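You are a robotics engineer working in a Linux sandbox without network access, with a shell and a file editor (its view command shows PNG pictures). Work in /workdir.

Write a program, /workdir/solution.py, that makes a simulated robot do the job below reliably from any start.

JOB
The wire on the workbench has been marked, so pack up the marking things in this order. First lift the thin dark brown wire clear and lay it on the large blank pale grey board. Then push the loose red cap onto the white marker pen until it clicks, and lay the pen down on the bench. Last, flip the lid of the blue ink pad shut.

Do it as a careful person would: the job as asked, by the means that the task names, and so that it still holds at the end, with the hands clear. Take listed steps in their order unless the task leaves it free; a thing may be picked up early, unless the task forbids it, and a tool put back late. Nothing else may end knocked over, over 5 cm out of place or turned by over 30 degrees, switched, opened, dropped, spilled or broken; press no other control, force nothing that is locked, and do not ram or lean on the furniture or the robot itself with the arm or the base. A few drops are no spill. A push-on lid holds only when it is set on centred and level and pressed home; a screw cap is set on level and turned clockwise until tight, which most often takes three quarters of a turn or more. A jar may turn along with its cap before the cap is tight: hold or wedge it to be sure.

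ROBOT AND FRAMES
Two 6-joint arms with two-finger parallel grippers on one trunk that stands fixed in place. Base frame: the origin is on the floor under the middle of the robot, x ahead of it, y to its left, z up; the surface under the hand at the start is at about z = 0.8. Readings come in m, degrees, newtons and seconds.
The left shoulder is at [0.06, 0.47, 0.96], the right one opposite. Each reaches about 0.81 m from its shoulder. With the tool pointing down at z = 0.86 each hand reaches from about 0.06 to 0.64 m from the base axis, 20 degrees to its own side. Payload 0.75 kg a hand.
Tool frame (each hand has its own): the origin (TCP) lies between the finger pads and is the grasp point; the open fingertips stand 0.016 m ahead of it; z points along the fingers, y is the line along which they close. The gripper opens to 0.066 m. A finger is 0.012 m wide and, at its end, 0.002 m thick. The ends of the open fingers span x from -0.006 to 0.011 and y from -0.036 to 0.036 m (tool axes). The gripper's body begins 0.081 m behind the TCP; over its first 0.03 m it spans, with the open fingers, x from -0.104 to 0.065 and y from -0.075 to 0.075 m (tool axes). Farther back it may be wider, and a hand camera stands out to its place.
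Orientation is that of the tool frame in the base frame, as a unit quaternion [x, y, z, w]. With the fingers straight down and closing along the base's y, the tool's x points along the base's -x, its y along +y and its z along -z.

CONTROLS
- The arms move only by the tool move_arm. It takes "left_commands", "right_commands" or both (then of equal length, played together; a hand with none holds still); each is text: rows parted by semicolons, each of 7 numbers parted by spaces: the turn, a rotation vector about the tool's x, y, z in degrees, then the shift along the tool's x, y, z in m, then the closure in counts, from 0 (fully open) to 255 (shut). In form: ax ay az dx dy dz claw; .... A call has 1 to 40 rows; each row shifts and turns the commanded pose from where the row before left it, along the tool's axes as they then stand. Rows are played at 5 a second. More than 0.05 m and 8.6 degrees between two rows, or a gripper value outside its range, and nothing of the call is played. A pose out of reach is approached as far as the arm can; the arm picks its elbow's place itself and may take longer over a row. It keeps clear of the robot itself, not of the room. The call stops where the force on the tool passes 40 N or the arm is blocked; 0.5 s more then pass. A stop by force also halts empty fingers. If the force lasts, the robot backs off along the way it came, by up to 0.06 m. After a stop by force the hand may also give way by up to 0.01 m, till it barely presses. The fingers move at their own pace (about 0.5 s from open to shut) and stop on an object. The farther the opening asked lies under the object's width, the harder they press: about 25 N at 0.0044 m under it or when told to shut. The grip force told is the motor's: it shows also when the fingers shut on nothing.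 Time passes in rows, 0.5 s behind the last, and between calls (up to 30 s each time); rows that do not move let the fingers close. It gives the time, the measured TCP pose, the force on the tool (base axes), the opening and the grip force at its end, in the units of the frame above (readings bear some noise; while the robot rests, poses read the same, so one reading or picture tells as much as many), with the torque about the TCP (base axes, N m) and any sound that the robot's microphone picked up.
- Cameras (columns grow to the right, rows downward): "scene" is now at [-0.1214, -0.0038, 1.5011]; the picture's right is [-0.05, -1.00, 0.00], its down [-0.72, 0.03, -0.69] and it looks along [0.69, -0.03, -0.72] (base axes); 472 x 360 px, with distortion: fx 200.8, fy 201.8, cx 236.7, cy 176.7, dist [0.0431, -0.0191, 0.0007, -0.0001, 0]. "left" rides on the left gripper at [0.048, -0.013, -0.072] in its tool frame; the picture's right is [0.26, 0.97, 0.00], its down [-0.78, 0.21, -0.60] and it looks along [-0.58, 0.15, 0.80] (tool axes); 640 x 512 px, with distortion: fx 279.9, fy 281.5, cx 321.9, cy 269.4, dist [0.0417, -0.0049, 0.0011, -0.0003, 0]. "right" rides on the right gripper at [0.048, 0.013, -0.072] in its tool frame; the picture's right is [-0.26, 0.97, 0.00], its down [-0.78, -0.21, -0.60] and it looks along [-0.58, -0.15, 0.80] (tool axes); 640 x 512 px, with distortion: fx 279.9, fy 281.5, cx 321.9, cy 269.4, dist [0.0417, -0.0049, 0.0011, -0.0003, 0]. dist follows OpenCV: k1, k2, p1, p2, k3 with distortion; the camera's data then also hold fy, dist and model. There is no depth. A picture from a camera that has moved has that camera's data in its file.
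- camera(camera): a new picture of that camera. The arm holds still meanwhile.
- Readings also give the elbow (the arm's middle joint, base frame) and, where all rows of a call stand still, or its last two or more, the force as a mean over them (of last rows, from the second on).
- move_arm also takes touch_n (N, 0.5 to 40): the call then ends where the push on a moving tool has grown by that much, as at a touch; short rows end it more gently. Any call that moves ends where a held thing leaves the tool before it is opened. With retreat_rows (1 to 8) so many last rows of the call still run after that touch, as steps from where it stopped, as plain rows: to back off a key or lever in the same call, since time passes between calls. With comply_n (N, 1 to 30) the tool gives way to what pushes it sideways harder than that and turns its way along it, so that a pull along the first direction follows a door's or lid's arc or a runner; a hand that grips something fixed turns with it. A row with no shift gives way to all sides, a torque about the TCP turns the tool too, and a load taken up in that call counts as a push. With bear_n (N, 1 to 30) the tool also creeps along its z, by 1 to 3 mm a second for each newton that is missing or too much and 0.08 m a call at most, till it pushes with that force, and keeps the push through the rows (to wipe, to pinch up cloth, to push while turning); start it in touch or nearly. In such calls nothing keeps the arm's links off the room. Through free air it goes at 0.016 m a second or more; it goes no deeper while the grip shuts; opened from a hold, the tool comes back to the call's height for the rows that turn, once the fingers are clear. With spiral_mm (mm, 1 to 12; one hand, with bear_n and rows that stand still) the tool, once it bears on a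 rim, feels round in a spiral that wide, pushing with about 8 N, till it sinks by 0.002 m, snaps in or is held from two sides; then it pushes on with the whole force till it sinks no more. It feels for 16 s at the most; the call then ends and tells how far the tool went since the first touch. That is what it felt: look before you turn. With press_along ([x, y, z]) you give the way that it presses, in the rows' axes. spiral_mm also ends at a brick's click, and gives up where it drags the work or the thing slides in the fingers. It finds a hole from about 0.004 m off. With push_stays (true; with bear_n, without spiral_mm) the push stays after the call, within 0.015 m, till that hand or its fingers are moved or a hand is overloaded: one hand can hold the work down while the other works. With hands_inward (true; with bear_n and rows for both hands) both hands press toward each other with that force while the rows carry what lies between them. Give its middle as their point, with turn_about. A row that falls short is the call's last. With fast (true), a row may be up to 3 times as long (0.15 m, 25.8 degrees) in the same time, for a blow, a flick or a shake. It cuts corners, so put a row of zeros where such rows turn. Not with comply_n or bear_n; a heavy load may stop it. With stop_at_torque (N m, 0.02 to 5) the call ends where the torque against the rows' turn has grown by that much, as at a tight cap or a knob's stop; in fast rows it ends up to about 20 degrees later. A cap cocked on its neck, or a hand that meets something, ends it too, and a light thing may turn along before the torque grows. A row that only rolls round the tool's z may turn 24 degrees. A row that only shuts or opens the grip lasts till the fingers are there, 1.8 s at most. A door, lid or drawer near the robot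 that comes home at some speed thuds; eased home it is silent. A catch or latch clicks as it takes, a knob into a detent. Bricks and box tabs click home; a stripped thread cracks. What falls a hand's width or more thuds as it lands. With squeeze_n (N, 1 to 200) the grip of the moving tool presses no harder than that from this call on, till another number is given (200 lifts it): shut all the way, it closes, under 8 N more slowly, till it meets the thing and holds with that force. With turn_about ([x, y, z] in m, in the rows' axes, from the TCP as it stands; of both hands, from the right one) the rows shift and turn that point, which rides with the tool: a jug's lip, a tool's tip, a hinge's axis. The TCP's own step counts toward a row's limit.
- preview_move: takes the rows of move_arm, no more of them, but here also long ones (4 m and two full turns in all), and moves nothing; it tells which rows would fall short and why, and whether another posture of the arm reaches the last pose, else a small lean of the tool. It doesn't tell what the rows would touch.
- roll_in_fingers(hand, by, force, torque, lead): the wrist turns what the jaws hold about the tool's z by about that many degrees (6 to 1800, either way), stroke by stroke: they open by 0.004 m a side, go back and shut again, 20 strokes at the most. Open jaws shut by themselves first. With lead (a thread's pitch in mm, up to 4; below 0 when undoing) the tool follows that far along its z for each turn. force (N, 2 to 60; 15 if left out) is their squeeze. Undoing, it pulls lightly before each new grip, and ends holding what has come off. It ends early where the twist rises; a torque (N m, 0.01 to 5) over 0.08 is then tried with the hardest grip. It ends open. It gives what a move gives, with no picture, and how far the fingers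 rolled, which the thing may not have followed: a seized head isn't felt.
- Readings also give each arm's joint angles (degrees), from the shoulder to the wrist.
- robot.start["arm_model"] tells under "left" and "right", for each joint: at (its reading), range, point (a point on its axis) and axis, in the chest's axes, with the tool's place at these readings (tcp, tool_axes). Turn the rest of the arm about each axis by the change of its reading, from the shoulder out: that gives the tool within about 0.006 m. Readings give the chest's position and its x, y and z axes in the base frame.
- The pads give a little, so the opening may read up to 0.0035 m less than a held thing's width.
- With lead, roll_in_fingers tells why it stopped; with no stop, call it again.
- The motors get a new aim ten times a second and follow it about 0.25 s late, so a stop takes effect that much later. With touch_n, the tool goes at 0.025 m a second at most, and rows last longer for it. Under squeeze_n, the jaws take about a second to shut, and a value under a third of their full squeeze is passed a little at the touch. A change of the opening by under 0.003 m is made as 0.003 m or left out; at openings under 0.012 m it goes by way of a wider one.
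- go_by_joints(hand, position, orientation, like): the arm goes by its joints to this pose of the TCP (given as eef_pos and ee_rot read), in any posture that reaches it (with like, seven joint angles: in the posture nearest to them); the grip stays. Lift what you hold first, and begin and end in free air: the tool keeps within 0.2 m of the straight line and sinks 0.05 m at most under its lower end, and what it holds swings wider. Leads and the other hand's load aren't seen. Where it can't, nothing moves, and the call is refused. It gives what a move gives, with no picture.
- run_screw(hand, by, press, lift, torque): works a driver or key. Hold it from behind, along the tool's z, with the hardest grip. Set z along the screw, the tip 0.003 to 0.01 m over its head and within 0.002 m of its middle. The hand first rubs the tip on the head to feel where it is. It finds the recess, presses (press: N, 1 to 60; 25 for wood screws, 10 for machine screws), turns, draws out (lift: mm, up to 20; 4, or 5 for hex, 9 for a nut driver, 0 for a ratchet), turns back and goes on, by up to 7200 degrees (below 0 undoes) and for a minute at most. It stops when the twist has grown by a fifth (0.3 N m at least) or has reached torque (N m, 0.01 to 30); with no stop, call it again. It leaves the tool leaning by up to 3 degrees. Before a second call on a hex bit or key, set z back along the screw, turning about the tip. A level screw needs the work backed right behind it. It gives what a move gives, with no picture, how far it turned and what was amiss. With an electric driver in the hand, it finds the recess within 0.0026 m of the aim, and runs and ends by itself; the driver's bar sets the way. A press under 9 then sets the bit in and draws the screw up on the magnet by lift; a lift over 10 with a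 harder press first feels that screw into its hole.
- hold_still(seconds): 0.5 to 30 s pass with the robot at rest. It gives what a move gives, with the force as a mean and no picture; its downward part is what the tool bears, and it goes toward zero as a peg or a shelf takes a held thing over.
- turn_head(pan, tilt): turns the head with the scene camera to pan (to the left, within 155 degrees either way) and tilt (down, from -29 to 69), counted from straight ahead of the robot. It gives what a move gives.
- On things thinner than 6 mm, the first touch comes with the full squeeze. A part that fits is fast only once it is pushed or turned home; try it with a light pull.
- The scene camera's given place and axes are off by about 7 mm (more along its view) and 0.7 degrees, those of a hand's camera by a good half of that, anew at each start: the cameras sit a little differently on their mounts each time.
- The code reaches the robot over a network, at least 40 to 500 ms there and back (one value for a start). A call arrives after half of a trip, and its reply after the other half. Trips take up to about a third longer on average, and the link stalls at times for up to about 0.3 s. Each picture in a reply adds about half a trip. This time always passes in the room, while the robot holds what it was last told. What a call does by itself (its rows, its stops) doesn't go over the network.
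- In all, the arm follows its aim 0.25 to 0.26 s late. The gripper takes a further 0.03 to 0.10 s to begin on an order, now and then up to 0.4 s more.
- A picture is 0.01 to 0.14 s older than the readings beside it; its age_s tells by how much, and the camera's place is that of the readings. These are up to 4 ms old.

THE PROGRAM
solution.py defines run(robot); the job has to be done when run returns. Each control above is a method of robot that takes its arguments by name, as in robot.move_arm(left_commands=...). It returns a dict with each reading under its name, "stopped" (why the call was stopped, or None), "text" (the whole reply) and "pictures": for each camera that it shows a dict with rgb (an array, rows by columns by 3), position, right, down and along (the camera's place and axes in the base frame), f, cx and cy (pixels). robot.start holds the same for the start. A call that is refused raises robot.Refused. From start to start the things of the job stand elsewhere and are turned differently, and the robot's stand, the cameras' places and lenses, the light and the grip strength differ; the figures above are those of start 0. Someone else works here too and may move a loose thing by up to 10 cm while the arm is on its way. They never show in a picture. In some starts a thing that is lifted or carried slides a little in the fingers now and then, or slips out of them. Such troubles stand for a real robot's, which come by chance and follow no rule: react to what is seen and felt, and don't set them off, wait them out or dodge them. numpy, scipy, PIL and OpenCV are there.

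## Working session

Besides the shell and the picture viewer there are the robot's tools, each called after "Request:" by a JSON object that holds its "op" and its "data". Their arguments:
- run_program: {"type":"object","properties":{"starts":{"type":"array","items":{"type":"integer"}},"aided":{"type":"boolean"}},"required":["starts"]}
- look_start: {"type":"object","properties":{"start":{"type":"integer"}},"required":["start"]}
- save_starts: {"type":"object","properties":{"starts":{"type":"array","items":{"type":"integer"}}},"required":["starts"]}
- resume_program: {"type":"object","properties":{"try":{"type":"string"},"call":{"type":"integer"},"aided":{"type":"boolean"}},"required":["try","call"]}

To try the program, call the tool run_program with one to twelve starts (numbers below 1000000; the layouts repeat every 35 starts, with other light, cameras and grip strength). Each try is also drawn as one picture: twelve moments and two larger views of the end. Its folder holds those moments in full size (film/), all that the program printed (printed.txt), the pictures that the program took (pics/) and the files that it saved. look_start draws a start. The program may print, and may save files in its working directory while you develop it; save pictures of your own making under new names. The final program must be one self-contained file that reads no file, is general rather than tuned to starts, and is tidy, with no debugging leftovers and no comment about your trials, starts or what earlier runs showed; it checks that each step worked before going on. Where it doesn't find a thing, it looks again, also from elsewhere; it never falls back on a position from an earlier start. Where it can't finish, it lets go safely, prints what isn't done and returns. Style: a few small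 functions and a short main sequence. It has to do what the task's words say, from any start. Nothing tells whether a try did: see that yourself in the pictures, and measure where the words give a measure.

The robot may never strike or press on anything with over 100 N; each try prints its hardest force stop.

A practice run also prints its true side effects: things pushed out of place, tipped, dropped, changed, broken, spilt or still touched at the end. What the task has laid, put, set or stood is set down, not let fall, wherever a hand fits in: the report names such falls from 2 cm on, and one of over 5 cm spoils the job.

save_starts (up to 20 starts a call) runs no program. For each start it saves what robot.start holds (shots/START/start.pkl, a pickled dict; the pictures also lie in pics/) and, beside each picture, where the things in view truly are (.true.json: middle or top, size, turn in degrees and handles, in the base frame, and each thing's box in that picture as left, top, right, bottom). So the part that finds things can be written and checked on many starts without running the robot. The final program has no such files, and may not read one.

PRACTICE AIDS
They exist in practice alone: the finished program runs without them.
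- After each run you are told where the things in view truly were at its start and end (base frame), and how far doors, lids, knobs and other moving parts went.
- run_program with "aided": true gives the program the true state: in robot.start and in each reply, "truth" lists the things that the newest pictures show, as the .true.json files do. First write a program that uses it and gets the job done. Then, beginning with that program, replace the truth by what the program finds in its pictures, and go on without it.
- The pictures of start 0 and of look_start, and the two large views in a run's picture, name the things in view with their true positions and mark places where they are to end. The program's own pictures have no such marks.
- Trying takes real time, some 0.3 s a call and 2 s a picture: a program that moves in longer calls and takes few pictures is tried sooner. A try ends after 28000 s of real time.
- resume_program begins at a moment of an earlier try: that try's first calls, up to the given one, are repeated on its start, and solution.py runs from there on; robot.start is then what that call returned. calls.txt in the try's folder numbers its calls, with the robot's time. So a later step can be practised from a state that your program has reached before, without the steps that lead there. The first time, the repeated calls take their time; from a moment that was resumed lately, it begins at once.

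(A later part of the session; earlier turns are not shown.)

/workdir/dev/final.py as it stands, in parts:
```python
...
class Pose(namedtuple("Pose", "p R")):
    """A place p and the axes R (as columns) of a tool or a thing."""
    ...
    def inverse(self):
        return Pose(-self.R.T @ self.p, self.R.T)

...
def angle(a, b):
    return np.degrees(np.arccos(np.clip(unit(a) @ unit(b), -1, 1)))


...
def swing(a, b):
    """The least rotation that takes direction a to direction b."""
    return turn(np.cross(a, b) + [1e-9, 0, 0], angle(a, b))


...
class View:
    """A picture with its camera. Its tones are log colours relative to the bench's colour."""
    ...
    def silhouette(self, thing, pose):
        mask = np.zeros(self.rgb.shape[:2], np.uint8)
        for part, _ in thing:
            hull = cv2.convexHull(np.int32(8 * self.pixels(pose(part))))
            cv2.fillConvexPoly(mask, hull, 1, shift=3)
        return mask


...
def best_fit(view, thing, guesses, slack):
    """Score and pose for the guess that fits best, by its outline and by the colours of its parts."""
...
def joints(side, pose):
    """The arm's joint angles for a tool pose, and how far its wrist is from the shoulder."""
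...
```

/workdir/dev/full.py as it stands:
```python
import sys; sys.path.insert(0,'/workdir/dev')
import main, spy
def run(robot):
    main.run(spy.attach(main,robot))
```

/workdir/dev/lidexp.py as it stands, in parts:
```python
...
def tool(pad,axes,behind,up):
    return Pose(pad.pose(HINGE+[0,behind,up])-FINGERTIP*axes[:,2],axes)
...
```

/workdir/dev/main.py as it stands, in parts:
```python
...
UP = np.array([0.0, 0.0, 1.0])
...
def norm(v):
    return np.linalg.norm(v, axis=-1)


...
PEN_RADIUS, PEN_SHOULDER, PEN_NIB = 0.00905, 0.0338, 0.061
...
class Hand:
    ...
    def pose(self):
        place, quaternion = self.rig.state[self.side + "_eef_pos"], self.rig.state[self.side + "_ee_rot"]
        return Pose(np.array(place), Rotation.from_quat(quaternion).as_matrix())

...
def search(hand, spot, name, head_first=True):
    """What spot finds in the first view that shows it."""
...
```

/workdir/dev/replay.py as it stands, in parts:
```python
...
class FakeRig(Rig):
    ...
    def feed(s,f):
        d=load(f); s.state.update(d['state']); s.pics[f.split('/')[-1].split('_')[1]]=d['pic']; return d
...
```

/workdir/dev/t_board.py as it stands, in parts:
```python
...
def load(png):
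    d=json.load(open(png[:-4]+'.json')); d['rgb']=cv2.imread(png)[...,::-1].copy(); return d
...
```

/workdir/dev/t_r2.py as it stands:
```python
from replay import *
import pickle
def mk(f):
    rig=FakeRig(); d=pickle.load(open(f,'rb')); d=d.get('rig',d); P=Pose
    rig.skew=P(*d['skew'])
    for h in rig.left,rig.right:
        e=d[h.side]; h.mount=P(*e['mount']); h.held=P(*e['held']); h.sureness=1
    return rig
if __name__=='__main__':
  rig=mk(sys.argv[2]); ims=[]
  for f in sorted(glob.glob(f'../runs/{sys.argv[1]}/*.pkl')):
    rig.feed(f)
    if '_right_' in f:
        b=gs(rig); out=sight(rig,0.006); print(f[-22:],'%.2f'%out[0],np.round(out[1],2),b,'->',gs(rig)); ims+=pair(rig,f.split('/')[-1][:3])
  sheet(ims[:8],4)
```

View /tmp/a.png

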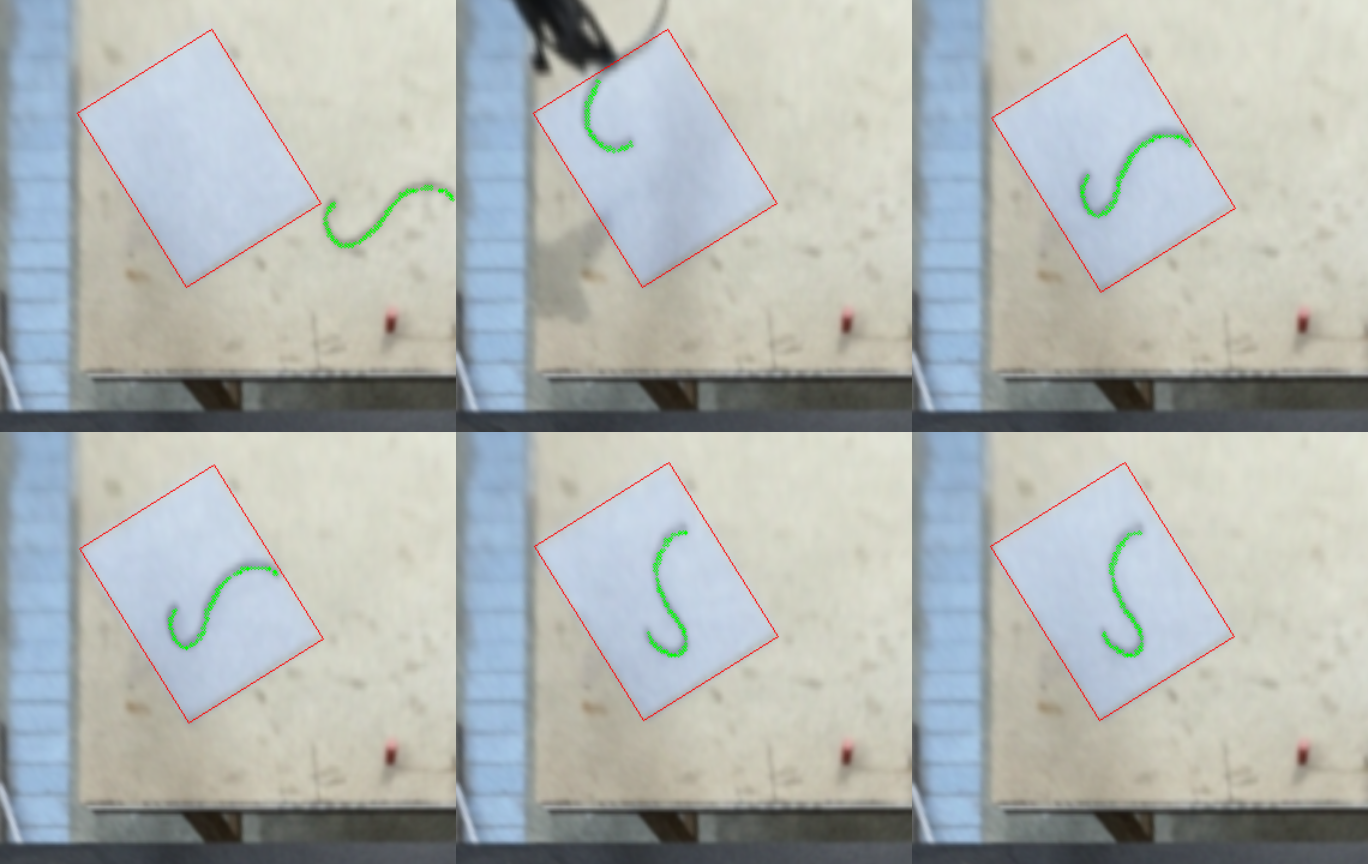

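View /tmp/b.png

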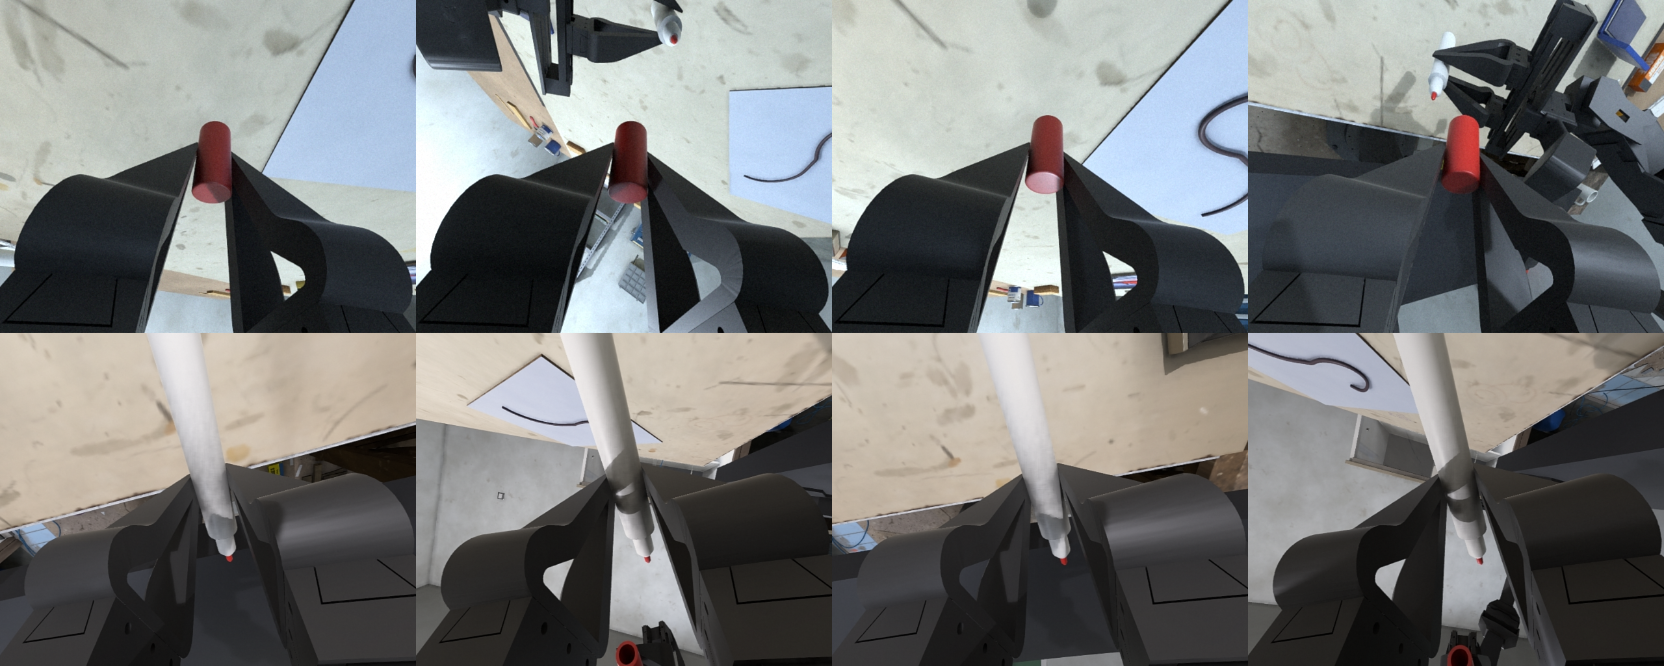

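```bash
cd /workdir && cp dev/full.py solution.py
```

```text
(no output)
```

Request:
{"op": "run_program", "data": {"starts": [323], "aided": true}}

```text
start 323: the program ran to its end; ended at 224 s after 165 calls; force stops 0; side effects: none; picture: runs/045_start323/film.png
truly, at the start (base frame, m): brown wire middle [0.524, -0.032, 0.803]; blank backing board middle [0.617, 0.273, 0.801], turned 32.0 degrees; marker pen middle [0.299, -0.18, 0.809], turned -90.0 degrees; ink pad lid middle [0.519, -0.375, 0.84], turned to 110.1 degrees (shut 0.0, open 179.0); marker cap middle [0.33, -0.05, 0.82], turned -90.0 degrees; staple gun middle [0.426, -0.466, 0.811], turned -73.0 degrees; staple gun lever middle [0.382, -0.468, 0.811], turned to -0.0 degrees (shut 0.0, open 26.0); staple magazine middle [0.462, -0.486, 0.811], slid to 0.0003 (shut 0.0, open 0.09); ink pad middle [0.573, -0.376, 0.807], turned 88.0 degrees; magazine catch middle [0.456, -0.529, 0.811], turned to -0.0 degrees (shut 0.0, open 28.0)
truly, at the end (base frame, m): brown wire middle [0.619, 0.274, 0.806]; blank backing board middle [0.608, 0.269, 0.801], turned 33.0 degrees; marker pen middle [0.321, -0.181, 0.809], turned -90.0 degrees; ink pad lid middle [0.573, -0.377, 0.814], turned to -0.0 degrees (shut 0.0, open 179.0); staple gun lever middle [0.382, -0.468, 0.811], turned to -0.0 degrees (shut 0.0, open 26.0); staple gun middle [0.426, -0.466, 0.811], turned -73.0 degrees; magazine catch middle [0.456, -0.529, 0.811], turned to -0.0 degrees (shut 0.0, open 28.0); staple magazine middle [0.462, -0.486, 0.811], slid to 0.0003 (shut 0.0, open 0.09); packing tape roll middle [0.411, -0.638, 0.799], turned -90.0 degrees; board offcut middle [0.419, -0.593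, 0.776], turned -90.0 degrees; board offcut middle [0.493, -0.483, 0.801], turned -90.0 degrees; staple box middle [0.563, -0.618, 0.789], turned 179.0 degrees; ink pad middle [0.573, -0.377, 0.807], turned 88.0 degrees; marker cap middle [0.267, -0.181, 0.809], turned 90.0 degrees; foam board strip middle [0.463, -0.773, 0.777], turned -37.0 degrees; foam board strip middle [0.457, -0.789, 0.782], turned -37.0 degrees
truly, parts that move: ink pad lid turns from 0 (shut) to 179 (open) degrees: 110.1 at the start, -0 to 110.1 on the way, -0 at the end; staple gun lever turns from 0 (shut) to 26 (open) degrees: -0 at the start, -0 to -0 on the way, -0 at the end; staple magazine slides from 0 (shut) to 90 (open) mm: 0.3 at the start, 0.3 to 0.3 on the way, 0.3 at the end; magazine catch turns from 0 (shut) to 28 (open) degrees: -0 at the start, -0 to -0 on the way, -0 at the end
```

```bash
cd /workdir && cp dev/fallback_044.py solution.py; python3 dev/summ.py 045; grep -n "feel\|meeting\|sight \|fitted\|laying\|laid\|mount\| wire \|track\|board" runs/045_start323/log.txt | cut -c1-330 | head -60
```

```text
045_start323 homes w2 c2 p2 l2 margin 0.0219 sights 5 slide 3 push 8/-26.3 layp 1 lid 0.0164
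5:    * mount right 0.5477 [p[-0.0008  0.0022  0.0062] z[-0.001  0.001  1.   ]]
9:    * mount left 0.5616 [p[-0.0047  0.0007  0.0002] z[-0.    -0.001  1.   ]]
11:#9 PIC 3 scene attempt/move_wire/locate_board/look_round/overview
13:    * find_board 0.9303 [0.618 0.268 0.   ] 32 {'centre': [0.617, 0.273, 0.801], 'yaw': 32.0, 'tilt': 0}
27:    * wire [ 0.5201 -0.0323  0.803 ] {'centre': [0.524, -0.032, 0.803]}
31:    * track 0.6069 [-0.004  0.01   0.   ]
32:    * wire [ 0.5161 -0.0223  0.803 ] {'centre': [0.524, -0.032, 0.803]}
33:    * home_in wire 0.1200 [p[ 0.5074 -0.0333  0.8188] z[ 0.453 -0.352 -0.819]] [p[ 0.5037 -0.0241  0.8187] z[ 0.41  -0.286 -0.866]]
37:    * track 0.5669 [ 0.002 -0.004  0.   ]
38:    * wire [ 0.5181 -0.0263  0.803 ] {'centre': [0.524, -0.032, 0.803]}
39:    * home_in wire 0.0400 [p[ 0.5037 -0.0241  0.8187] z[ 0.41  -0.286 -0.866]] [p[ 0.5089 -0.0305  0.8188] z[ 0.48  -0.314 -0.819]]
49:    * laying -33.4156 36.0402 0.4522 [p[0.6049 0.2881 0.8208] z[ 0.342 -0.461 -0.819]]
52:    * find_board 0.9095 [0.616 0.268 0.   ] 32 {'centre': [0.617, 0.273, 0.801], 'yaw': 32.0, 'tilt': 0}
53:    * board [p[0.618 0.268 0.803] z[0. 0. 1.]] [p[0.616 0.268 0.803] z[0. 0. 1.]] {'centre': [0.617, 0.273, 0.801], 'yaw': 32.0, 'tilt': 0}
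65:#40 PIC 8 scene attempt/move_wire/wire_margin/locate_board/look_round/overview
67:    * find_board 0.9417 [0.608 0.264 0.   ] 32 {'centre': [0.608, 0.269, 0.801], 'yaw': 33.0, 'tilt': 0}
71:    * laid 0.0219 {'centre': [0.619, 0.274, 0.806]}
115:#72 PIC 16 left attempt/pack_pen/cap_pen/bring_together/feel/look
116:    * feel left 0.9647 [p[ 0.0036 -0.0011  0.005 ] z[-0.305  0.051 -0.951]] [p[0.0038 0.0008 0.003 ] z[-0.286  0.036 -0.958]]
117:#73 PIC 17 right attempt/pack_pen/cap_pen/bring_together/feel/look
118:    * feel right 1.1931 [p[0.003 0.    0.007] z[-0.999  0.002 -0.054]] [p[ 0.006  -0.0002  0.0072] z[-0.997  0.01  -0.071]]
119:    * meeting 2.3769 [p[ 0.4271 -0.0333  0.9383] z[ 0.177  0.868 -0.464]] [p[ 0.4177 -0.0065  0.9813] z[ 0.51  -0.445 -0.736]] [  38.   25.    0.  101.   92.   35. -133.] [ 57.  24.   0.  82. -19.  34.  55.]
131:    * fitted [0.06 0.04]
132:    * fitted [0.07 0.83]
134:    * sight 0.8982 [30.4 14.5 -9.1] gap 72.9 tilt 1.2 
140:    * fitted [0.57 0.69]
141:    * fitted [0.74 0.67]
143:    * sight 1.4055 [-2.   5.7  1. ] gap 22.4 tilt 4.3 
149:    * fitted [0.77 0.68]
150:    * fitted [0.77 0.68]
152:    * sight 1.4471 [-3.9  1.8  1.2] gap 22.4 tilt 0.6 
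170:    * fitted [0.76 0.63]
171:    * fitted [0.76 0.63]
173:    * sight 1.3884 [-0.3  0.1  0.1] gap 8.2 tilt 1.2 
183:    * fitted [0.8  0.64]
184:    * fitted [0.8  0.64]
186:    * sight 1.4373 [ 0.3  0.5 -0.1] gap -2.0 tilt 1.3 
203:#111 PIC 29 right attempt/pack_pen/lay_pen/feel/look
204:    * feel right 0.7841 [p[ 0.006  -0.0003  0.0073] z[-0.997  0.008 -0.073]] [p[ 0.0044 -0.0007  0.0093] z[-0.995  0.013 -0.095]]
224:    * laid pen [p[ 0.321  -0.1899  0.8091] z[-0.996  0.092  0.   ]] [p[ 0.3171 -0.1908  0.808 ] z[-0.993  0.094  0.075]] True {'centre': [0.321, -0.181, 0.809], 'yaw': -90.0, 'tilt': 90}
```

```bash
cd /workdir/dev && cat t_board.py | head -20; cat > t_323b.py <<'E'
from t_board import *
import final as N
np.set_printoptions(precision=4,suppress=True)
r='../runs/044_start323/pics/'
d=pickle.load(open(glob.glob('../runs/045_start323/016_*.pkl')[0],'rb'))
mount={s:N.Pose(*d['rig'][s]['mount']) for s in ('left','right')}
from scipy.spatial.transform import Rotation
raw={}
for s,n in ('left','016'),('right','017'):
    d=pickle.load(open(glob.glob('../runs/045_start323/%s_*.pkl'%n)[0],'rb'))
    st=d['state']; tool=N.Pose(np.array(st[s+'_eef_pos']),Rotation.from_quat(st[s+'_ee_rot']).as_matrix())
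    raw[s]=tool.inverse()*N.View(d['pic']).pose
def get(n):
    s=n.split('_')[1]; v=N.View(load(r+n+'.png')); tool=v.pose*raw[s].inverse(); v.pose=tool*mount[s]; return v,tool
for n in '124_left','142_left':
    v,t=get(n); held=N.Pose(np.array([.0036,0,.005]),N.swing(N.UP,np.array([-.305,0,-.951])))
    sc,p=N.best_fit(v,N.CAP,[t*held],(.005,5.)); h=t.inverse()*p; print(n,sc,h.p,h.z)
hc=h
for n in '125_right','143_right':
    v,t=get(n); held=N.Pose(np.array([.003,0,.007]),N.swing(N.UP,np.array([-.999,0,-.054])))
    sc,p=N.best_fit(v,N.PEN,[t*held],(.005,5.)); h=t.inverse()*p; print(n,sc,h.p,h.z)
hp=h
ims=[]
for a,b in ('134_left','135_right'),('152_left','153_right'):
    (vl,tl),(vr,tr)=get(a),get(b)
    print(tl.p,tl.z,tr.p,tr.z,np.round(N.joints('left',tl)[0]),np.round(N.joints('right',tr)[0]))
    cap,pen=tl*hc,tr*hp; print('mouth in pen',pen.inverse()(cap(-N.CAP_HALF*N.UP)),N.angle(cap.z,pen.z))
    for v in vl,vr:
        im=v.rgb.astype(np.uint8)[...,::-1].copy()
        for th,p in (N.PEN,pen),(N.CAP,cap):
            cs,_=cv2.findContours(v.silhouette(th,p),cv2.RETR_LIST,cv2.CHAIN_APPROX_NONE); cv2.drawContours(im,cs,-1,(0,255,0))
        ims.append(im)
cv2.imwrite('/tmp/a.png',np.vstack([np.hstack(ims[:2]),np.hstack(ims[2:])]))
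E
python3 t_323b.py
```

```text
import json,sys,numpy as np,cv2
import final as F
from final import *
def load(png):
    d=json.load(open(png[:-4]+'.json')); d['rgb']=cv2.imread(png)[...,::-1].copy(); return d
if __name__=='__main__':
  T=[]
  for n in '011','035','052':
    v=View(load('../runs/034_start310/pics/%s_scene.png'%n)); b=find_board(v); print(n,v.bench,b.p,bearing(b.R[:,0]))
    tone=v.plan(BENCH); bl=blueness(tone)
    im=v.sample(v.rgb,v.pixels(GRID+BENCH*UP))[...,::-1].astype(np.uint8).copy()
    q=(b(box([-1,1],[-1,1],[0])[[0,1,3,2]]*[*BOARD_HALF,0])-GRID[0,0])[:,1::-1]/CELL
    cv2.polylines(im,[np.int32(q)],True,(0,0,255))
    g=cv2.applyColorMap(np.uint8(np.clip((bl+.1)/.5,0,1)*255),cv2.COLORMAP_JET)
    T.append(np.hstack([im[::-1,::-1],g[::-1,::-1]]))
  cv2.imwrite('/tmp/b.png',np.vstack(T))Traceback (most recent call last):
  File "/workdir/dev/t_323b.py", line 5, in <module>
    d=pickle.load(open(glob.glob('../runs/045_start323/016_*.pkl')[0],'rb'))
      ^^^^^^
NameError: name 'pickle' is not defined. Did you forget to import 'pickle'?
```

View /tmp/a.png

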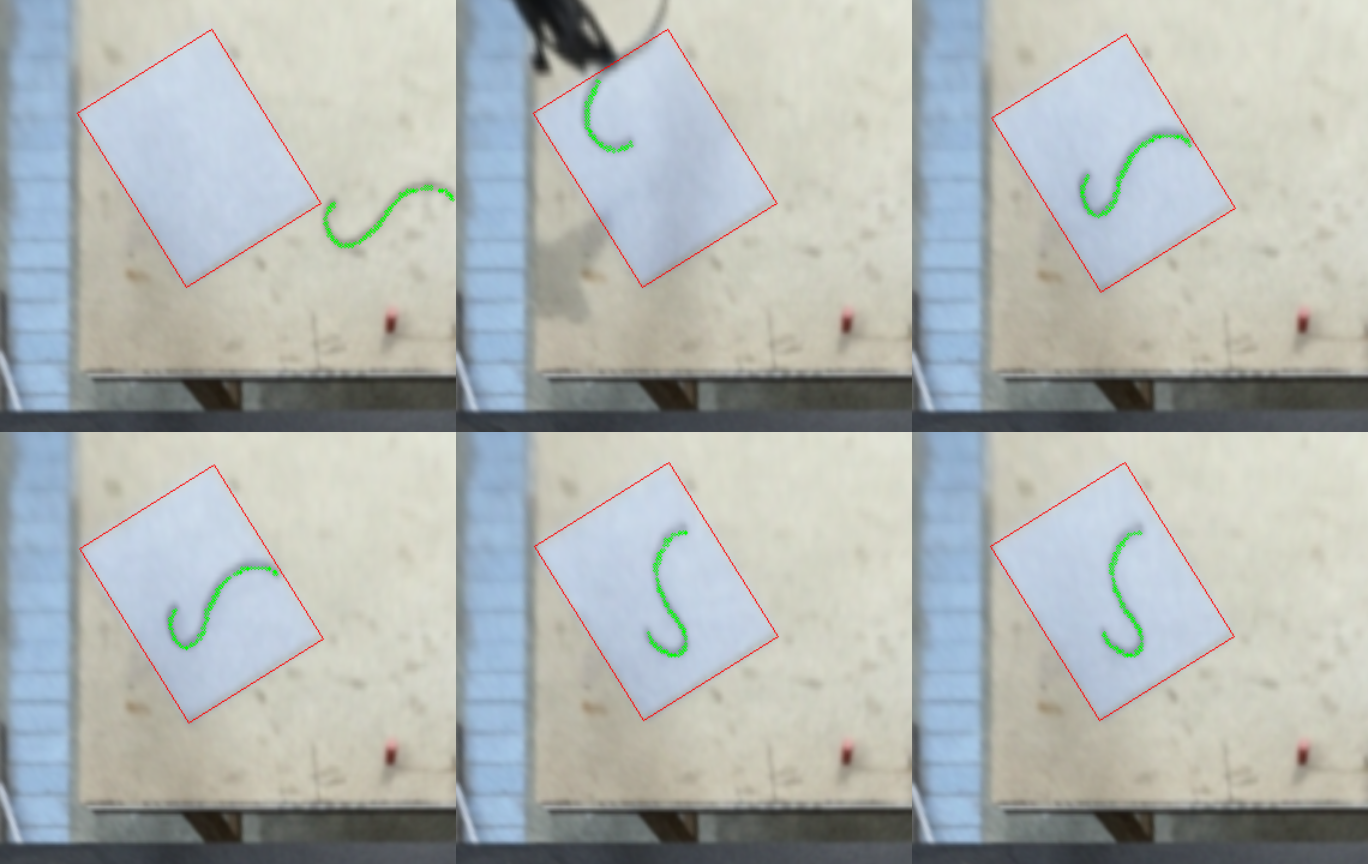

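```bash
cd /workdir/dev && sed -i '1i import pickle,glob' t_323b.py && python3 t_323b.py
```

```text
124_left 0.9923076937978085 [0.0054 0.0006 0.0058] [-0.296   0.0152 -0.9551]
142_left 0.9467741950385032 [0.0068 0.0006 0.0109] [-0.2962  0.011  -0.9551]
125_right 1.2204152368344237 [ 0.0062 -0.0001  0.0059] [-0.9963 -0.0262 -0.0818]
143_right 1.158108120029037 [ 0.0062 -0.0002  0.0073] [-0.9871  0.0017 -0.16  ]
[0.4006 0.0276 1.0659] [ 0.5434 -0.4193 -0.7273] [ 0.4274 -0.0307  0.937 ] [ 0.1788  0.862  -0.4743] [ 57.  13.   0.  82. -19.  45.  67.] [  39.   25.    0.  100.   91.   34. -133.]
mouth in pen [-0.0016 -0.0097  0.1181] 5.977334053327792
[0.3153 0.064  1.0623] [ 0.172  -0.3561 -0.9185] [0.3759 0.028  0.9376] [-0.0088  0.8956 -0.4448] [  57.    8.    0.   83.    3.   66. -116.] [  45.   29.    0.   94.   88.   40. -137.]
mouth in pen [-0.0079 -0.0052  0.1183] 2.639976095862447
```

View /tmp/a.png

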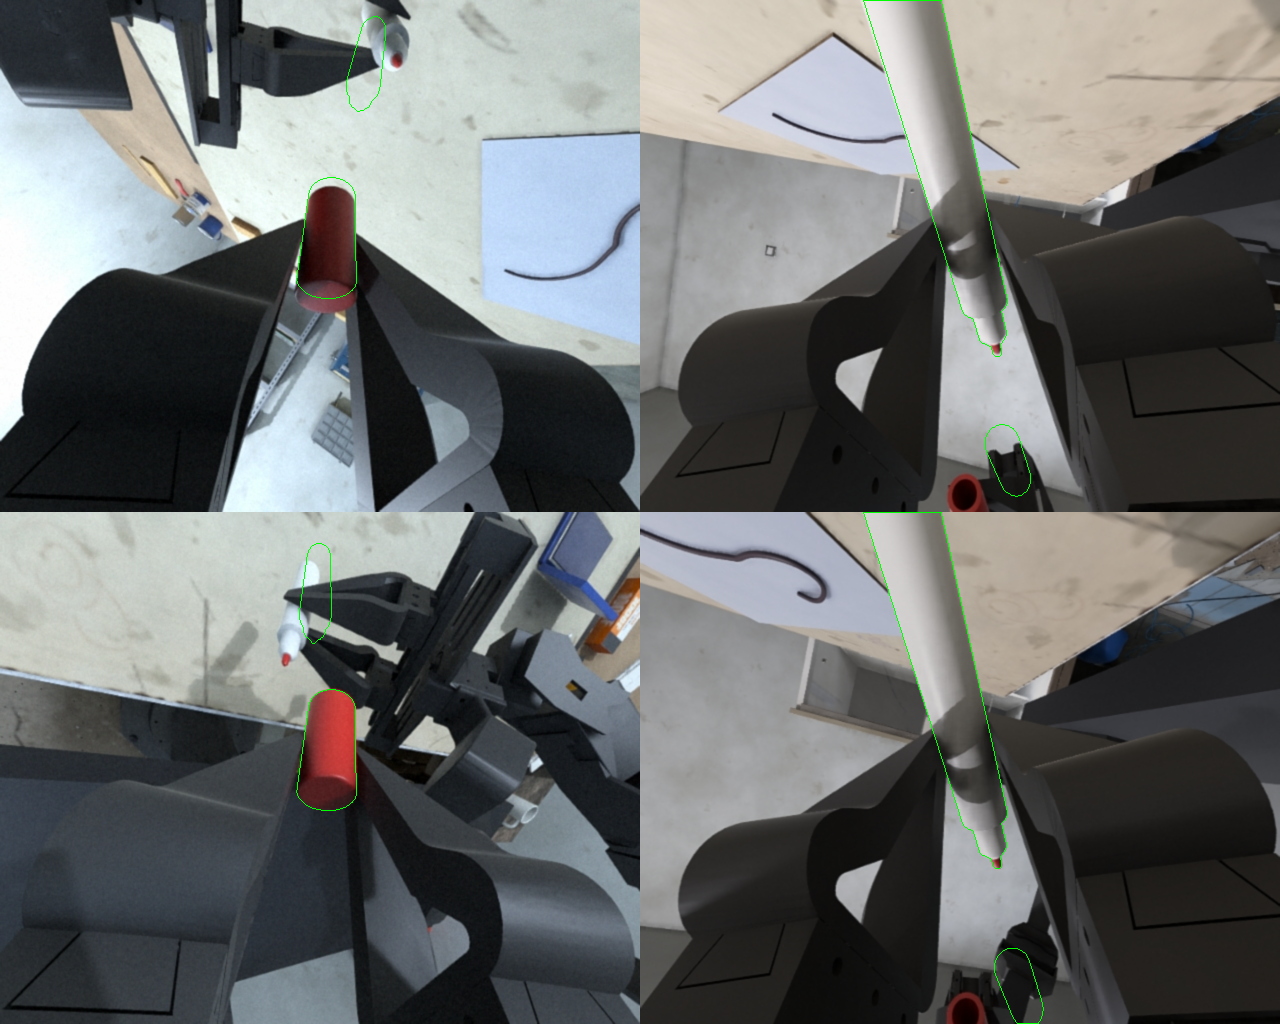

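```bash
cd /workdir && python3 - <<'E'
import glob,re,numpy as np
R=[]
for f in sorted(glob.glob('runs/0[234]*_start*/log.txt')):
    if int(f[5:8])<22: continue
    L=open(f).read().splitlines()
    for i,l in enumerate(L):
        if '* meeting' in l:
            fit=[]
            for m in L[i:]:
                if '* fitted' in m: fit.append([float(x) for x in re.findall(r'[\d.]+',m.split('fitted')[1])])
                if '* expect' in m: eg=float(re.search(r'gap ([-\d.]+)',m)[1])
                if '* sight' in m:
                    x=[float(v) for v in re.findall(r'-?\d+\.\d*',m)]
                    b=max(fit,key=sum)
                    R.append((f[5:].split('/')[0],x[0],*b,np.linalg.norm(x[1:4]),x[4],eg,x[5]));break
A=np.array([r[1:] for r in R]); np.set_printoptions(precision=2,suppress=True)
print(len(A),'share pen cap aside gap expgap tilt'); print(np.percentile(A,[0,5,25,50,75,95,100],axis=0))
for r in sorted(R,key=lambda r:r[1])[:12]: print(r[0],np.array(r[1:]))
E
cat dev/extra.txt; ls dev; sed -n 120,136p runs/045_start323/log.txt | cut -c1-260
```

```text
def dbg(*a): pass
def gauge_text(rig): return '%s gap %.1f tilt %.1f'%((1000*rig.left.pose.R.T@gauge(rig)[1]).round(1),1000*gauge(rig)[2],angle(gauge(rig)[0].z,(rig.left.pose*rig.left.held).z))
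def keep_views(rig,views,skew):
    views[1].pose=skew*rig.right.pose*rig.right.mount; rig.views=views; return ''
__pycache__
boardset.py
build.py
data.py
ends.py
exp.py
extra.txt
extremes.py
fallback_017.py
fallback_034.py
fallback_044.py
faults.txt
faulty.py
final.py
fing.py
full.py
lib.py
lidexp.py
lidonly.py
m.png
m2.png
main.py
mkstate.py
mont.py
pnp0.py
replay.py
spy.py
st51.pkl
summ.py
t_117.py
t_323.py
t_323b.py
t_allsight.py
t_back.py
t_board.py
t_board2.py
t_board3.py
t_clear.py
t_col.py
t_cp.py
t_deck.py
t_dims.py
t_end.py
t_end2.py
t_felt.py
t_felt2.py
t_find.py
t_fing2.py
t_fing3.py
t_gap.py
t_head.py
t_hp.py
t_jit.py
t_lying.py
t_near.py
t_pad.py
t_pad2.py
t_padmask.py
t_pen2.py
t_pert.py
t_plan.py
t_r2.py
t_s2.py
t_sat.py
t_seq.py
t_shut.py
t_sight.py
t_stuck.py
t_touch.py
t_w2.py
t_w3.py
t_whole.py
t_wire.py
viz.py
#74 t109.3 bring_together/rise/go  L [0.4105 0.131  0.9732] F[-0. -2. -9.] o0.0163 g32 
#75 t110.5 travel/rise/go  R [ 0.2921 -0.1947  0.9579] F[-1. -0. -9.] o0.0168 g32 
#76 t113.0 cap_pen/bring_together/travel  R [ 0.425  -0.0321  0.966 ] F[3. 2. 6.] o0.0168 g32 
#77 t114.1 cap_pen/bring_together/go  R [ 0.4268 -0.0334  0.9388] F[3. 3. 6.] o0.0168 g33 
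#78 t115.9 cap_pen/bring_together/travel  L [0.3946 0.0368 1.0404] F[ 4. -5. -4.] o0.0163 g32 
#79 t117.0 bring_together/travel/go  L [0.3931 0.0376 1.0654] F[ 6. -4. -4.] o0.0163 g32 
#80 t118.1 cap_pen/bring_together/go  L [0.3989 0.0255 1.0593] F[-8. 15. -4.] o0.0163 g32 
#81 PIC 18 left attempt/pack_pen/cap_pen/line_up/sight/look
#82 PIC 19 right attempt/pack_pen/cap_pen/line_up/sight/look
    * slide left 0.6984 [ 0. -0.  0.] [p[0.0038 0.0009 0.0031] z[-0.286  0.035 -0.958]]
    * slide right 1.3629 [0. 0. 0.] [p[ 0.006  -0.0003  0.0072] z[-0.997  0.009 -0.072]]
    * fitted [0.06 0.04]
    * fitted [0.07 0.83]
    * expect [ 4.9  5.8 -1.5] gap 60.3 tilt 2.3
    * sight 0.8982 [30.4 14.5 -9.1] gap 72.9 tilt 1.2 
#83 t122.2 pack_pen/cap_pen/line_up  L [0.3893 0.0203 1.0037] F[-3.  8.  2.] o0.0163 g32 
#84 PIC 20 left attempt/pack_pen/cap_pen/line_up/sight/lookTraceback (most recent call last):
  File "<stdin>", line 14, in <module>
ValueError: max() iterable argument is empty
```

```bash
cd /workdir && python3 - <<'E'
import glob,re,numpy as np
R=[]
for f in sorted(glob.glob('runs/0[234]*_start*/log.txt')):
    if int(f[5:8])<22: continue
    L=open(f).read().splitlines()
    for i,l in enumerate(L):
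        if '* meeting' in l:
            fit=[];eg=np.nan
            for m in L[i:]:
                if '* fitted' in m: fit.append([float(x) for x in re.findall(r'[\d.]+',m.split('fitted')[1])])
                if '* expect' in m: e=[float(v) for v in re.findall(r'-?\d+\.\d*',m)]
                if '* sight' in m:
                    x=[float(v) for v in re.findall(r'-?\d+\.\d*',m)]
                    if fit:
                        b=max(fit,key=sum)
                        R.append((f[5:].split('/')[0],x[0],*b,np.linalg.norm(np.subtract(x[1:4],e[:3])),x[4],e[3],x[4]-e[3],x[5]))
                    break
A=np.array([r[1:] for r in R]); np.set_printoptions(precision=2,suppress=True,linewidth=150)
print(len(A),'share pen cap skewaside gap expgap skewgap tilt'); print(np.percentile(A,[0,5,25,50,75,95,100],axis=0))
for r in sorted(R,key=lambda r:r[1])[:12]: print(r[0],np.array(r[1:]))
E
cat dev/t_allsight.py dev/t_pert.py dev/replay.py
```

```text
56 share pen cap skewaside gap expgap skewgap tilt
[[   0.23    0.07    0.      0.   -180.   -178.3   -12.1     0.5 ]
 [   0.4     0.18    0.      0.   -175.48 -175.48   -4.23    0.75]
 [   0.88    0.55    0.32    6.5    43.85   46.85    0.      1.38]
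 [   1.21    0.68    0.59   13.41   57.4    55.1     2.45    2.6 ]
 [   1.37    0.73    0.71   19.86   62.47   58.52    5.1     4.28]
 [   1.58    0.79    0.89   28.61   67.83   59.92    9.27   77.43]
 [   1.73    0.8     1.     33.99   73.5    61.6    13.     78.2 ]]
023_start105 [   0.23    0.23    0.      0.   -177.5  -177.5     0.     78.2 ]
023_start105 [   0.38    0.38    0.      0.   -175.3  -175.3     0.     76.8 ]
023_start105 [   0.4    0.4    0.     0.  -175.  -175.     0.    77.6]
023_start105 [   0.41    0.41    0.      0.   -176.   -176.      0.     77.5 ]
043_start1133 [ 0.52  0.44  0.08  0.   55.4  55.4   0.    1.2 ]
026_start201 [ 0.6   0.55  0.05 16.31 41.5  45.8  -4.3   3.  ]
043_start1133 [  0.62   0.54   0.07  31.98  41.8   53.9  -12.1    7.1 ]
026_start188 [ 0.64  0.58  0.06 33.99 47.9  54.   -6.1   6.7 ]
023_start105 [   0.73    0.73    0.     15.5  -180.   -178.3    -1.7    77.4 ]
043_start1094 [ 0.73  0.13  0.6  16.04 54.4  49.4   5.    1.9 ]
025_start123 [ 0.75  0.67  0.08 27.11 61.7  59.6   2.1   6.6 ]
031_start272 [ 0.79  0.7   0.08 20.26 73.5  60.5  13.    7.4 ]
from t_r2 import *
for r in sorted(sum([glob.glob('../runs/'+a+'*') for a in sys.argv[1:]],[])):
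  fs=sorted(glob.glob(r+'/*_sight.pkl'))
  for k in range(len(fs)//2):
    rig=mk(fs[2*k]); rig.feed(fs[2*k]); rig.feed(fs[2*k+1]); b=gs(rig)
    out=[]; M.dbg=lambda *a: out.append(a[1]) if a[0]=='fitted' else 0
    ok=sight(rig,WIDE if k<2 else NARROW)
    if min(out[1])<0.4 or sum(out[0])>sum(out[1])+.1: print(r[-12:],k,ok,*out,b,'->',gs(rig))
from t_r2 import *
rng=np.random.default_rng(0)
def test(rig,tag,far):
    s0=rig.skew; h=(rig.left.held,rig.right.held); base=np.r_[(rig.left.pose.R.T@gauge(rig)[1])[:2],gauge(rig)[2]]*1000; res=[]
    for k in range(8):
        c=gauge(rig)[0](PEN_NIB*UP); R=Rotation.from_rotvec(rng.normal(size=3)*np.radians(3 if far else 1)).as_matrix()
        rig.skew=Pose(c-R@c+rng.normal(size=3)*(0.012 if far else 0.002),R)*s0
        o=sight(rig,0.036 if far else 0.009); res.append(np.r_[(rig.left.pose.R.T@gauge(rig)[1])[:2],gauge(rig)[2]]*1000-base)
        rig.skew=s0; rig.left.held,rig.right.held=h
    res=np.array(res); print(tag,base.round(1),'lateral dev',norm(res[:,:2]).round(1),'gap dev %.1f'%abs(res[:,2]).max())
for run in sys.argv[1].split():
    if run.startswith('020'):
        rig=mk('st51.pkl')
        for f in sorted(glob.glob(f'../runs/{run}/*.pkl')):
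            rig.feed(f)
            if '_right_' in f: sight(rig,0.006); test(rig,f[-22:-16],False)
    else:
        for k,(n,rig,out) in enumerate(replay(run,int(sys.argv[2]))): test(rig,run[4:]+' '+n[:3],k==0)
from viz import *; import glob,sys,time
class FakeRig(Rig):
    def __init__(s):
        class Rb: start={}
        Rig.__init__(s,Rb); s.pics={}
    def feed(s,f):
        d=load(f); s.state.update(d['state']); s.pics[f.split('/')[-1].split('_')[1]]=d['pic']; return d
    def picture(s,c): return s.pics[c]
def crop(v,c,w,size,things=None,poses=None):
    kk=size/w; A=np.array([[kk,0,size/2-kk*c[0]],[0,kk,size/2-kk*c[1]]])
    im=cv2.warpAffine(v.rgb[...,::-1].clip(0,255).astype(np.uint8),A,(size,size),flags=cv2.INTER_CUBIC)
    hid=v.hidden
    for k,(t,p) in enumerate(zip(things or [],poses or [])):
        v.hidden=hid*k
        for r in edge_equations(v,t,p,2):
            u=A@np.r_[v.pixels(r[:3]),1]; cv2.circle(im,(int(round(u[0])),int(round(u[1]))),1,(0,200,0) if abs(r[6])<1 and r[7]>.15 else (255,0,255),-1)
    v.hidden=hid
    return im
def pair(rig,tag,size=320):
    far=gauge(rig)[2]>0.03
    cap,pen=rig.left.pose*rig.left.held,gauge(rig)[0]; a,b=rig.views
    return [label(crop(a,a.pixels(pen(.05*UP)),200+100*far,size,[CAP,HELD_PEN],[cap,pen]),tag),crop(b,b.pixels(pen((.06+.02*far)*UP)),100+120*far,size,[PEN,CAP],[pen,cap])]
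def gs(rig): return '%s gap %.1f tilt %.1f'%((1000*rig.left.pose.R.T@gauge(rig)[1]).round(1)[:2],1000*gauge(rig)[2],angle(gauge(rig)[0].z,(rig.left.pose*rig.left.held).z))
def replay(run,upto=99):
    rig=FakeRig(); L,R=rig.left,rig.right; fs=sorted(glob.glob(f'/workdir/runs/{run}/*.pkl')); k=0
    for f in fs:
        n=f.split('/')[-1]; hand=L if '_left_' in n else R
        if 'calibrate' in n: rig.feed(f); hand.look()
        if 'bring_together' in n:
            rig.feed(f)
            if hand is L: L.held=Pose(np.array([0,0,.004]),swing(UP,[-.22,0,-.97])); feel(L,CAP,L.look())
            else: R.held=Pose(np.array([.003,0,.007]),swing(UP,[-1,0,0])); feel(R,PEN,R.look())
        if 'line_up' in n or 'sight' in n:
            rig.feed(f)
            if hand is R:
                rig.before=gs(rig); out=sight(rig,0.036 if k==0 else 0.009); k+=1
                yield n,rig,out
                if k>=upto: return
if __name__=='__main__':
    ims=[]; want=eval(sys.argv[2])
    if len(sys.argv)>3: M.dbg=lambda *a: print('     ',*[('%s %s'%(x.p*1000,x.z) if isinstance(x,Pose) else x) for x in a]) if a[0] in sys.argv[3] else 0
    for run in sys.argv[1].split():
      for k,(n,rig,out) in enumerate(replay(run,max(want)+1)):
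        print(run,n[:3],'%.2f'%out[0],np.round(out[1],2),rig.before,'->',gs(rig))
        if k in want: ims+=pair(rig,run+' '+n[:3])
    sheet(ims[:16],4)
```

```bash
cd /workdir/dev && cat t_r2.py; cat > t_skew.py <<'E'
from t_r2 import *
np.set_printoptions(precision=1,suppress=True,linewidth=170)
A=[]
for r in sorted(glob.glob('../runs/0[234]*_start*')):
    if int(r[8:11])<24: continue
    fs=sorted(glob.glob(r+'/*_sight.pkl'))
    if len(fs)<6: continue
    try: rig=mk(fs[-2]); rig.feed(fs[-2]); rig.feed(fs[-1])
    except Exception as e: print(r,e); continue
    pen=rig.right.pose*rig.right.held; nib=pen(PEN_NIB*UP); d=(rig.skew(nib)-nib)*1000
    A.append(np.r_[d,rig.right.pose.R.T@d,rig.left.pose.R.T@d,joints('left',rig.left.pose)[0][6]])
    print(r[8:],A[-1])
A=np.array(A); print(A.mean(0),A.std(0),sep='\n')
E
python3 t_skew.py | tail -50
```

```text
from replay import *
import pickle
def mk(f):
    rig=FakeRig(); d=pickle.load(open(f,'rb')); d=d.get('rig',d); P=Pose
    rig.skew=P(*d['skew'])
    for h in rig.left,rig.right:
        e=d[h.side]; h.mount=P(*e['mount']); h.held=P(*e['held']); h.sureness=1
    return rig
if __name__=='__main__':
  rig=mk(sys.argv[2]); ims=[]
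  for f in sorted(glob.glob(f'../runs/{sys.argv[1]}/*.pkl')):
    rig.feed(f)
    if '_right_' in f:
        b=gs(rig); out=sight(rig,0.006); print(f[-22:],'%.2f'%out[0],np.round(out[1],2),b,'->',gs(rig)); ims+=pair(rig,f.split('/')[-1][:3])
  sheet(ims[:8],4)
024_start105 [ 5.  -4.4 -3.5  6.2 -3.8 -2.  -1.3 -2.4  7.  90.8]
026_start188 [ 25.8  -9.8  14.3  -2.1 -26.4 -16.2 -24.9 -18.5   1.3  76. ]
026_start189 [  3.1  -9.9   4.    1.7  -3.4 -10.4  -3.2 -10.1   3.4  92.3]
026_start192 [ -0.1  10.  -11.1   4.9   3.4  13.7   4.9  13.6   3.8  89.9]
026_start199 [-4.9 -1.3  2.3 -2.6  4.3 -2.4  3.4 -2.7 -3.4 74.1]
026_start201 [ 18.5  -0.6   6.5  -1.5 -19.4  -2.8 -18.9  -1.1   5.4  71.4]
026_start202 [ 17.3  -3.    1.6   4.1 -16.9  -2.5 -14.5  -2.    9.8  82.9]
026_start204 [-3.5 -7.7 -4.4  6.5  4.9 -5.   6.4 -5.3  4.8 82. ]
026_start205 [-3.8  2.5 -4.5  1.8  4.7  4.   5.2  3.8  0.5 70.5]
026_start206 [ 10.4 -19.8   8.3   4.  -11.1 -20.8  -9.9 -20.9   6.   60.8]
026_start207 [ 21.4  -4.8  11.4  -3.1 -22.2 -10.6 -21.4  -8.2   9.4 103.4]
026_start208 [ 4.3  0.3  0.2  0.7 -4.3  0.4 -3.5  0.7  2.5 85.3]
026_start209 [  1.  -10.2   7.   -1.3  -2.1 -12.2  -2.9 -12.1  -0.6  65.5]
031_start245 [ 4.2 -4.6 -3.7  6.2 -3.  -2.2 -1.2 -2.3  6.8 72.8]
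031_start247 [ 18.   14.4  -9.4   6.8 -15.4  18.4 -13.   15.7  14.3  90.9]
031_start254 [-14.6   2.5  -4.   -1.1  15.2   1.6  14.2   2.3  -5.3  66.7]
031_start255 [-14.9 -14.1   4.4  -1.5  13.7 -15.8  12.8 -15.5  -5.8  90.2]
031_start259 [  4.9 -10.1   4.8   1.6  -4.1 -11.4  -2.8 -11.7   2.4 100.9]
031_start260 [ 6.9 -1.7 -2.   4.1 -6.2 -0.1 -4.6 -0.3  5.8 72.3]
031_start265 [-4.1 -5.6 -2.3  3.6  4.8 -4.2  5.5 -4.5  1.9 77.6]
031_start269 [-4.4 -1.2  1.6 -1.8  3.9 -2.2  3.3 -2.3 -2.7 71.7]
031_start270 [-15.1  16.3 -14.2   0.3  17.1  20.1  17.4  19.4  -4.   81.4]
031_start271 [ 19.2  -2.9   6.3   0.4 -19.8  -4.6 -18.   -3.6   8.8  82.2]
031_start272 [ 15.4  -2.2   0.1   4.5 -14.8  -1.3 -12.7  -0.8   8.9  69. ]
031_start276 [ 10.9 -20.5   8.    4.3 -11.5 -21.3 -10.5 -21.1   7.   59.9]
042_start1039 [-4.5 -1.8  1.1 -1.2  4.2 -2.3  3.6 -2.6 -2.2 64.7]
042_start1048 [ 5.1  0.2  0.6  0.6 -5.1  0.3 -4.3  0.6  2.7 81.6]
042_start1125 [ -2.5 -11.6   5.3  -0.    1.6 -12.9   1.9 -12.8  -0.9  80.7]
042_start310 [-3.6  1.3 -4.5  2.4  4.5  3.   5.2  2.6  1.2 76.4]
043_start1036 [-10.6   1.4  -8.3   3.7  12.4   4.1  12.8   4.4  -0.8  92. ]
043_start1059 [-14.5   1.1  -4.9   0.2  15.4   0.8  14.8   1.6  -4.   67.3]
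043_start1065 [ 6.9 -0.9 -2.2  4.  -6.1  0.6 -4.9  0.3  5.4 73.5]
043_start1079 [-3.7 -8.7 -4.1  6.6  5.2 -6.1  6.5 -6.4  5.  81. ]
043_start1085 [ 2.3 -5.8 -3.4  6.1 -1.1 -3.6  0.8 -3.7  6.  84.2]
043_start1094 [-12.2   0.3  -1.    0.7  12.2  -0.6  11.8  -0.3  -3.1  53.1]
043_start1113 [ 17.8 -12.1   8.6   1.9 -17.1 -15.6 -14.6 -17.2   5.3  83.9]
043_start1119 [  1.2  -8.9   7.4  -2.2  -2.4 -11.2  -3.5 -11.   -1.3  64.4]
043_start1133 [ 26.   -9.4  16.7  -5.7 -27.  -16.9 -25.9 -19.4  -0.5  77.3]
043_start117 [ -1.5   5.8 -11.9   7.1   4.   10.6   6.4   9.7   6.5  78.7]
045_start323 [ -9.3   8.9 -17.1   7.8  14.   14.1  18.5  10.6   1.6  68.9]
[ 2.9 -3.2  0.1  2.  -2.4 -3.1 -1.5 -3.3  2.7 77.7]
[11.4  7.8  7.4  3.3 11.8  9.7 11.4  9.5  4.6 11. ]
```

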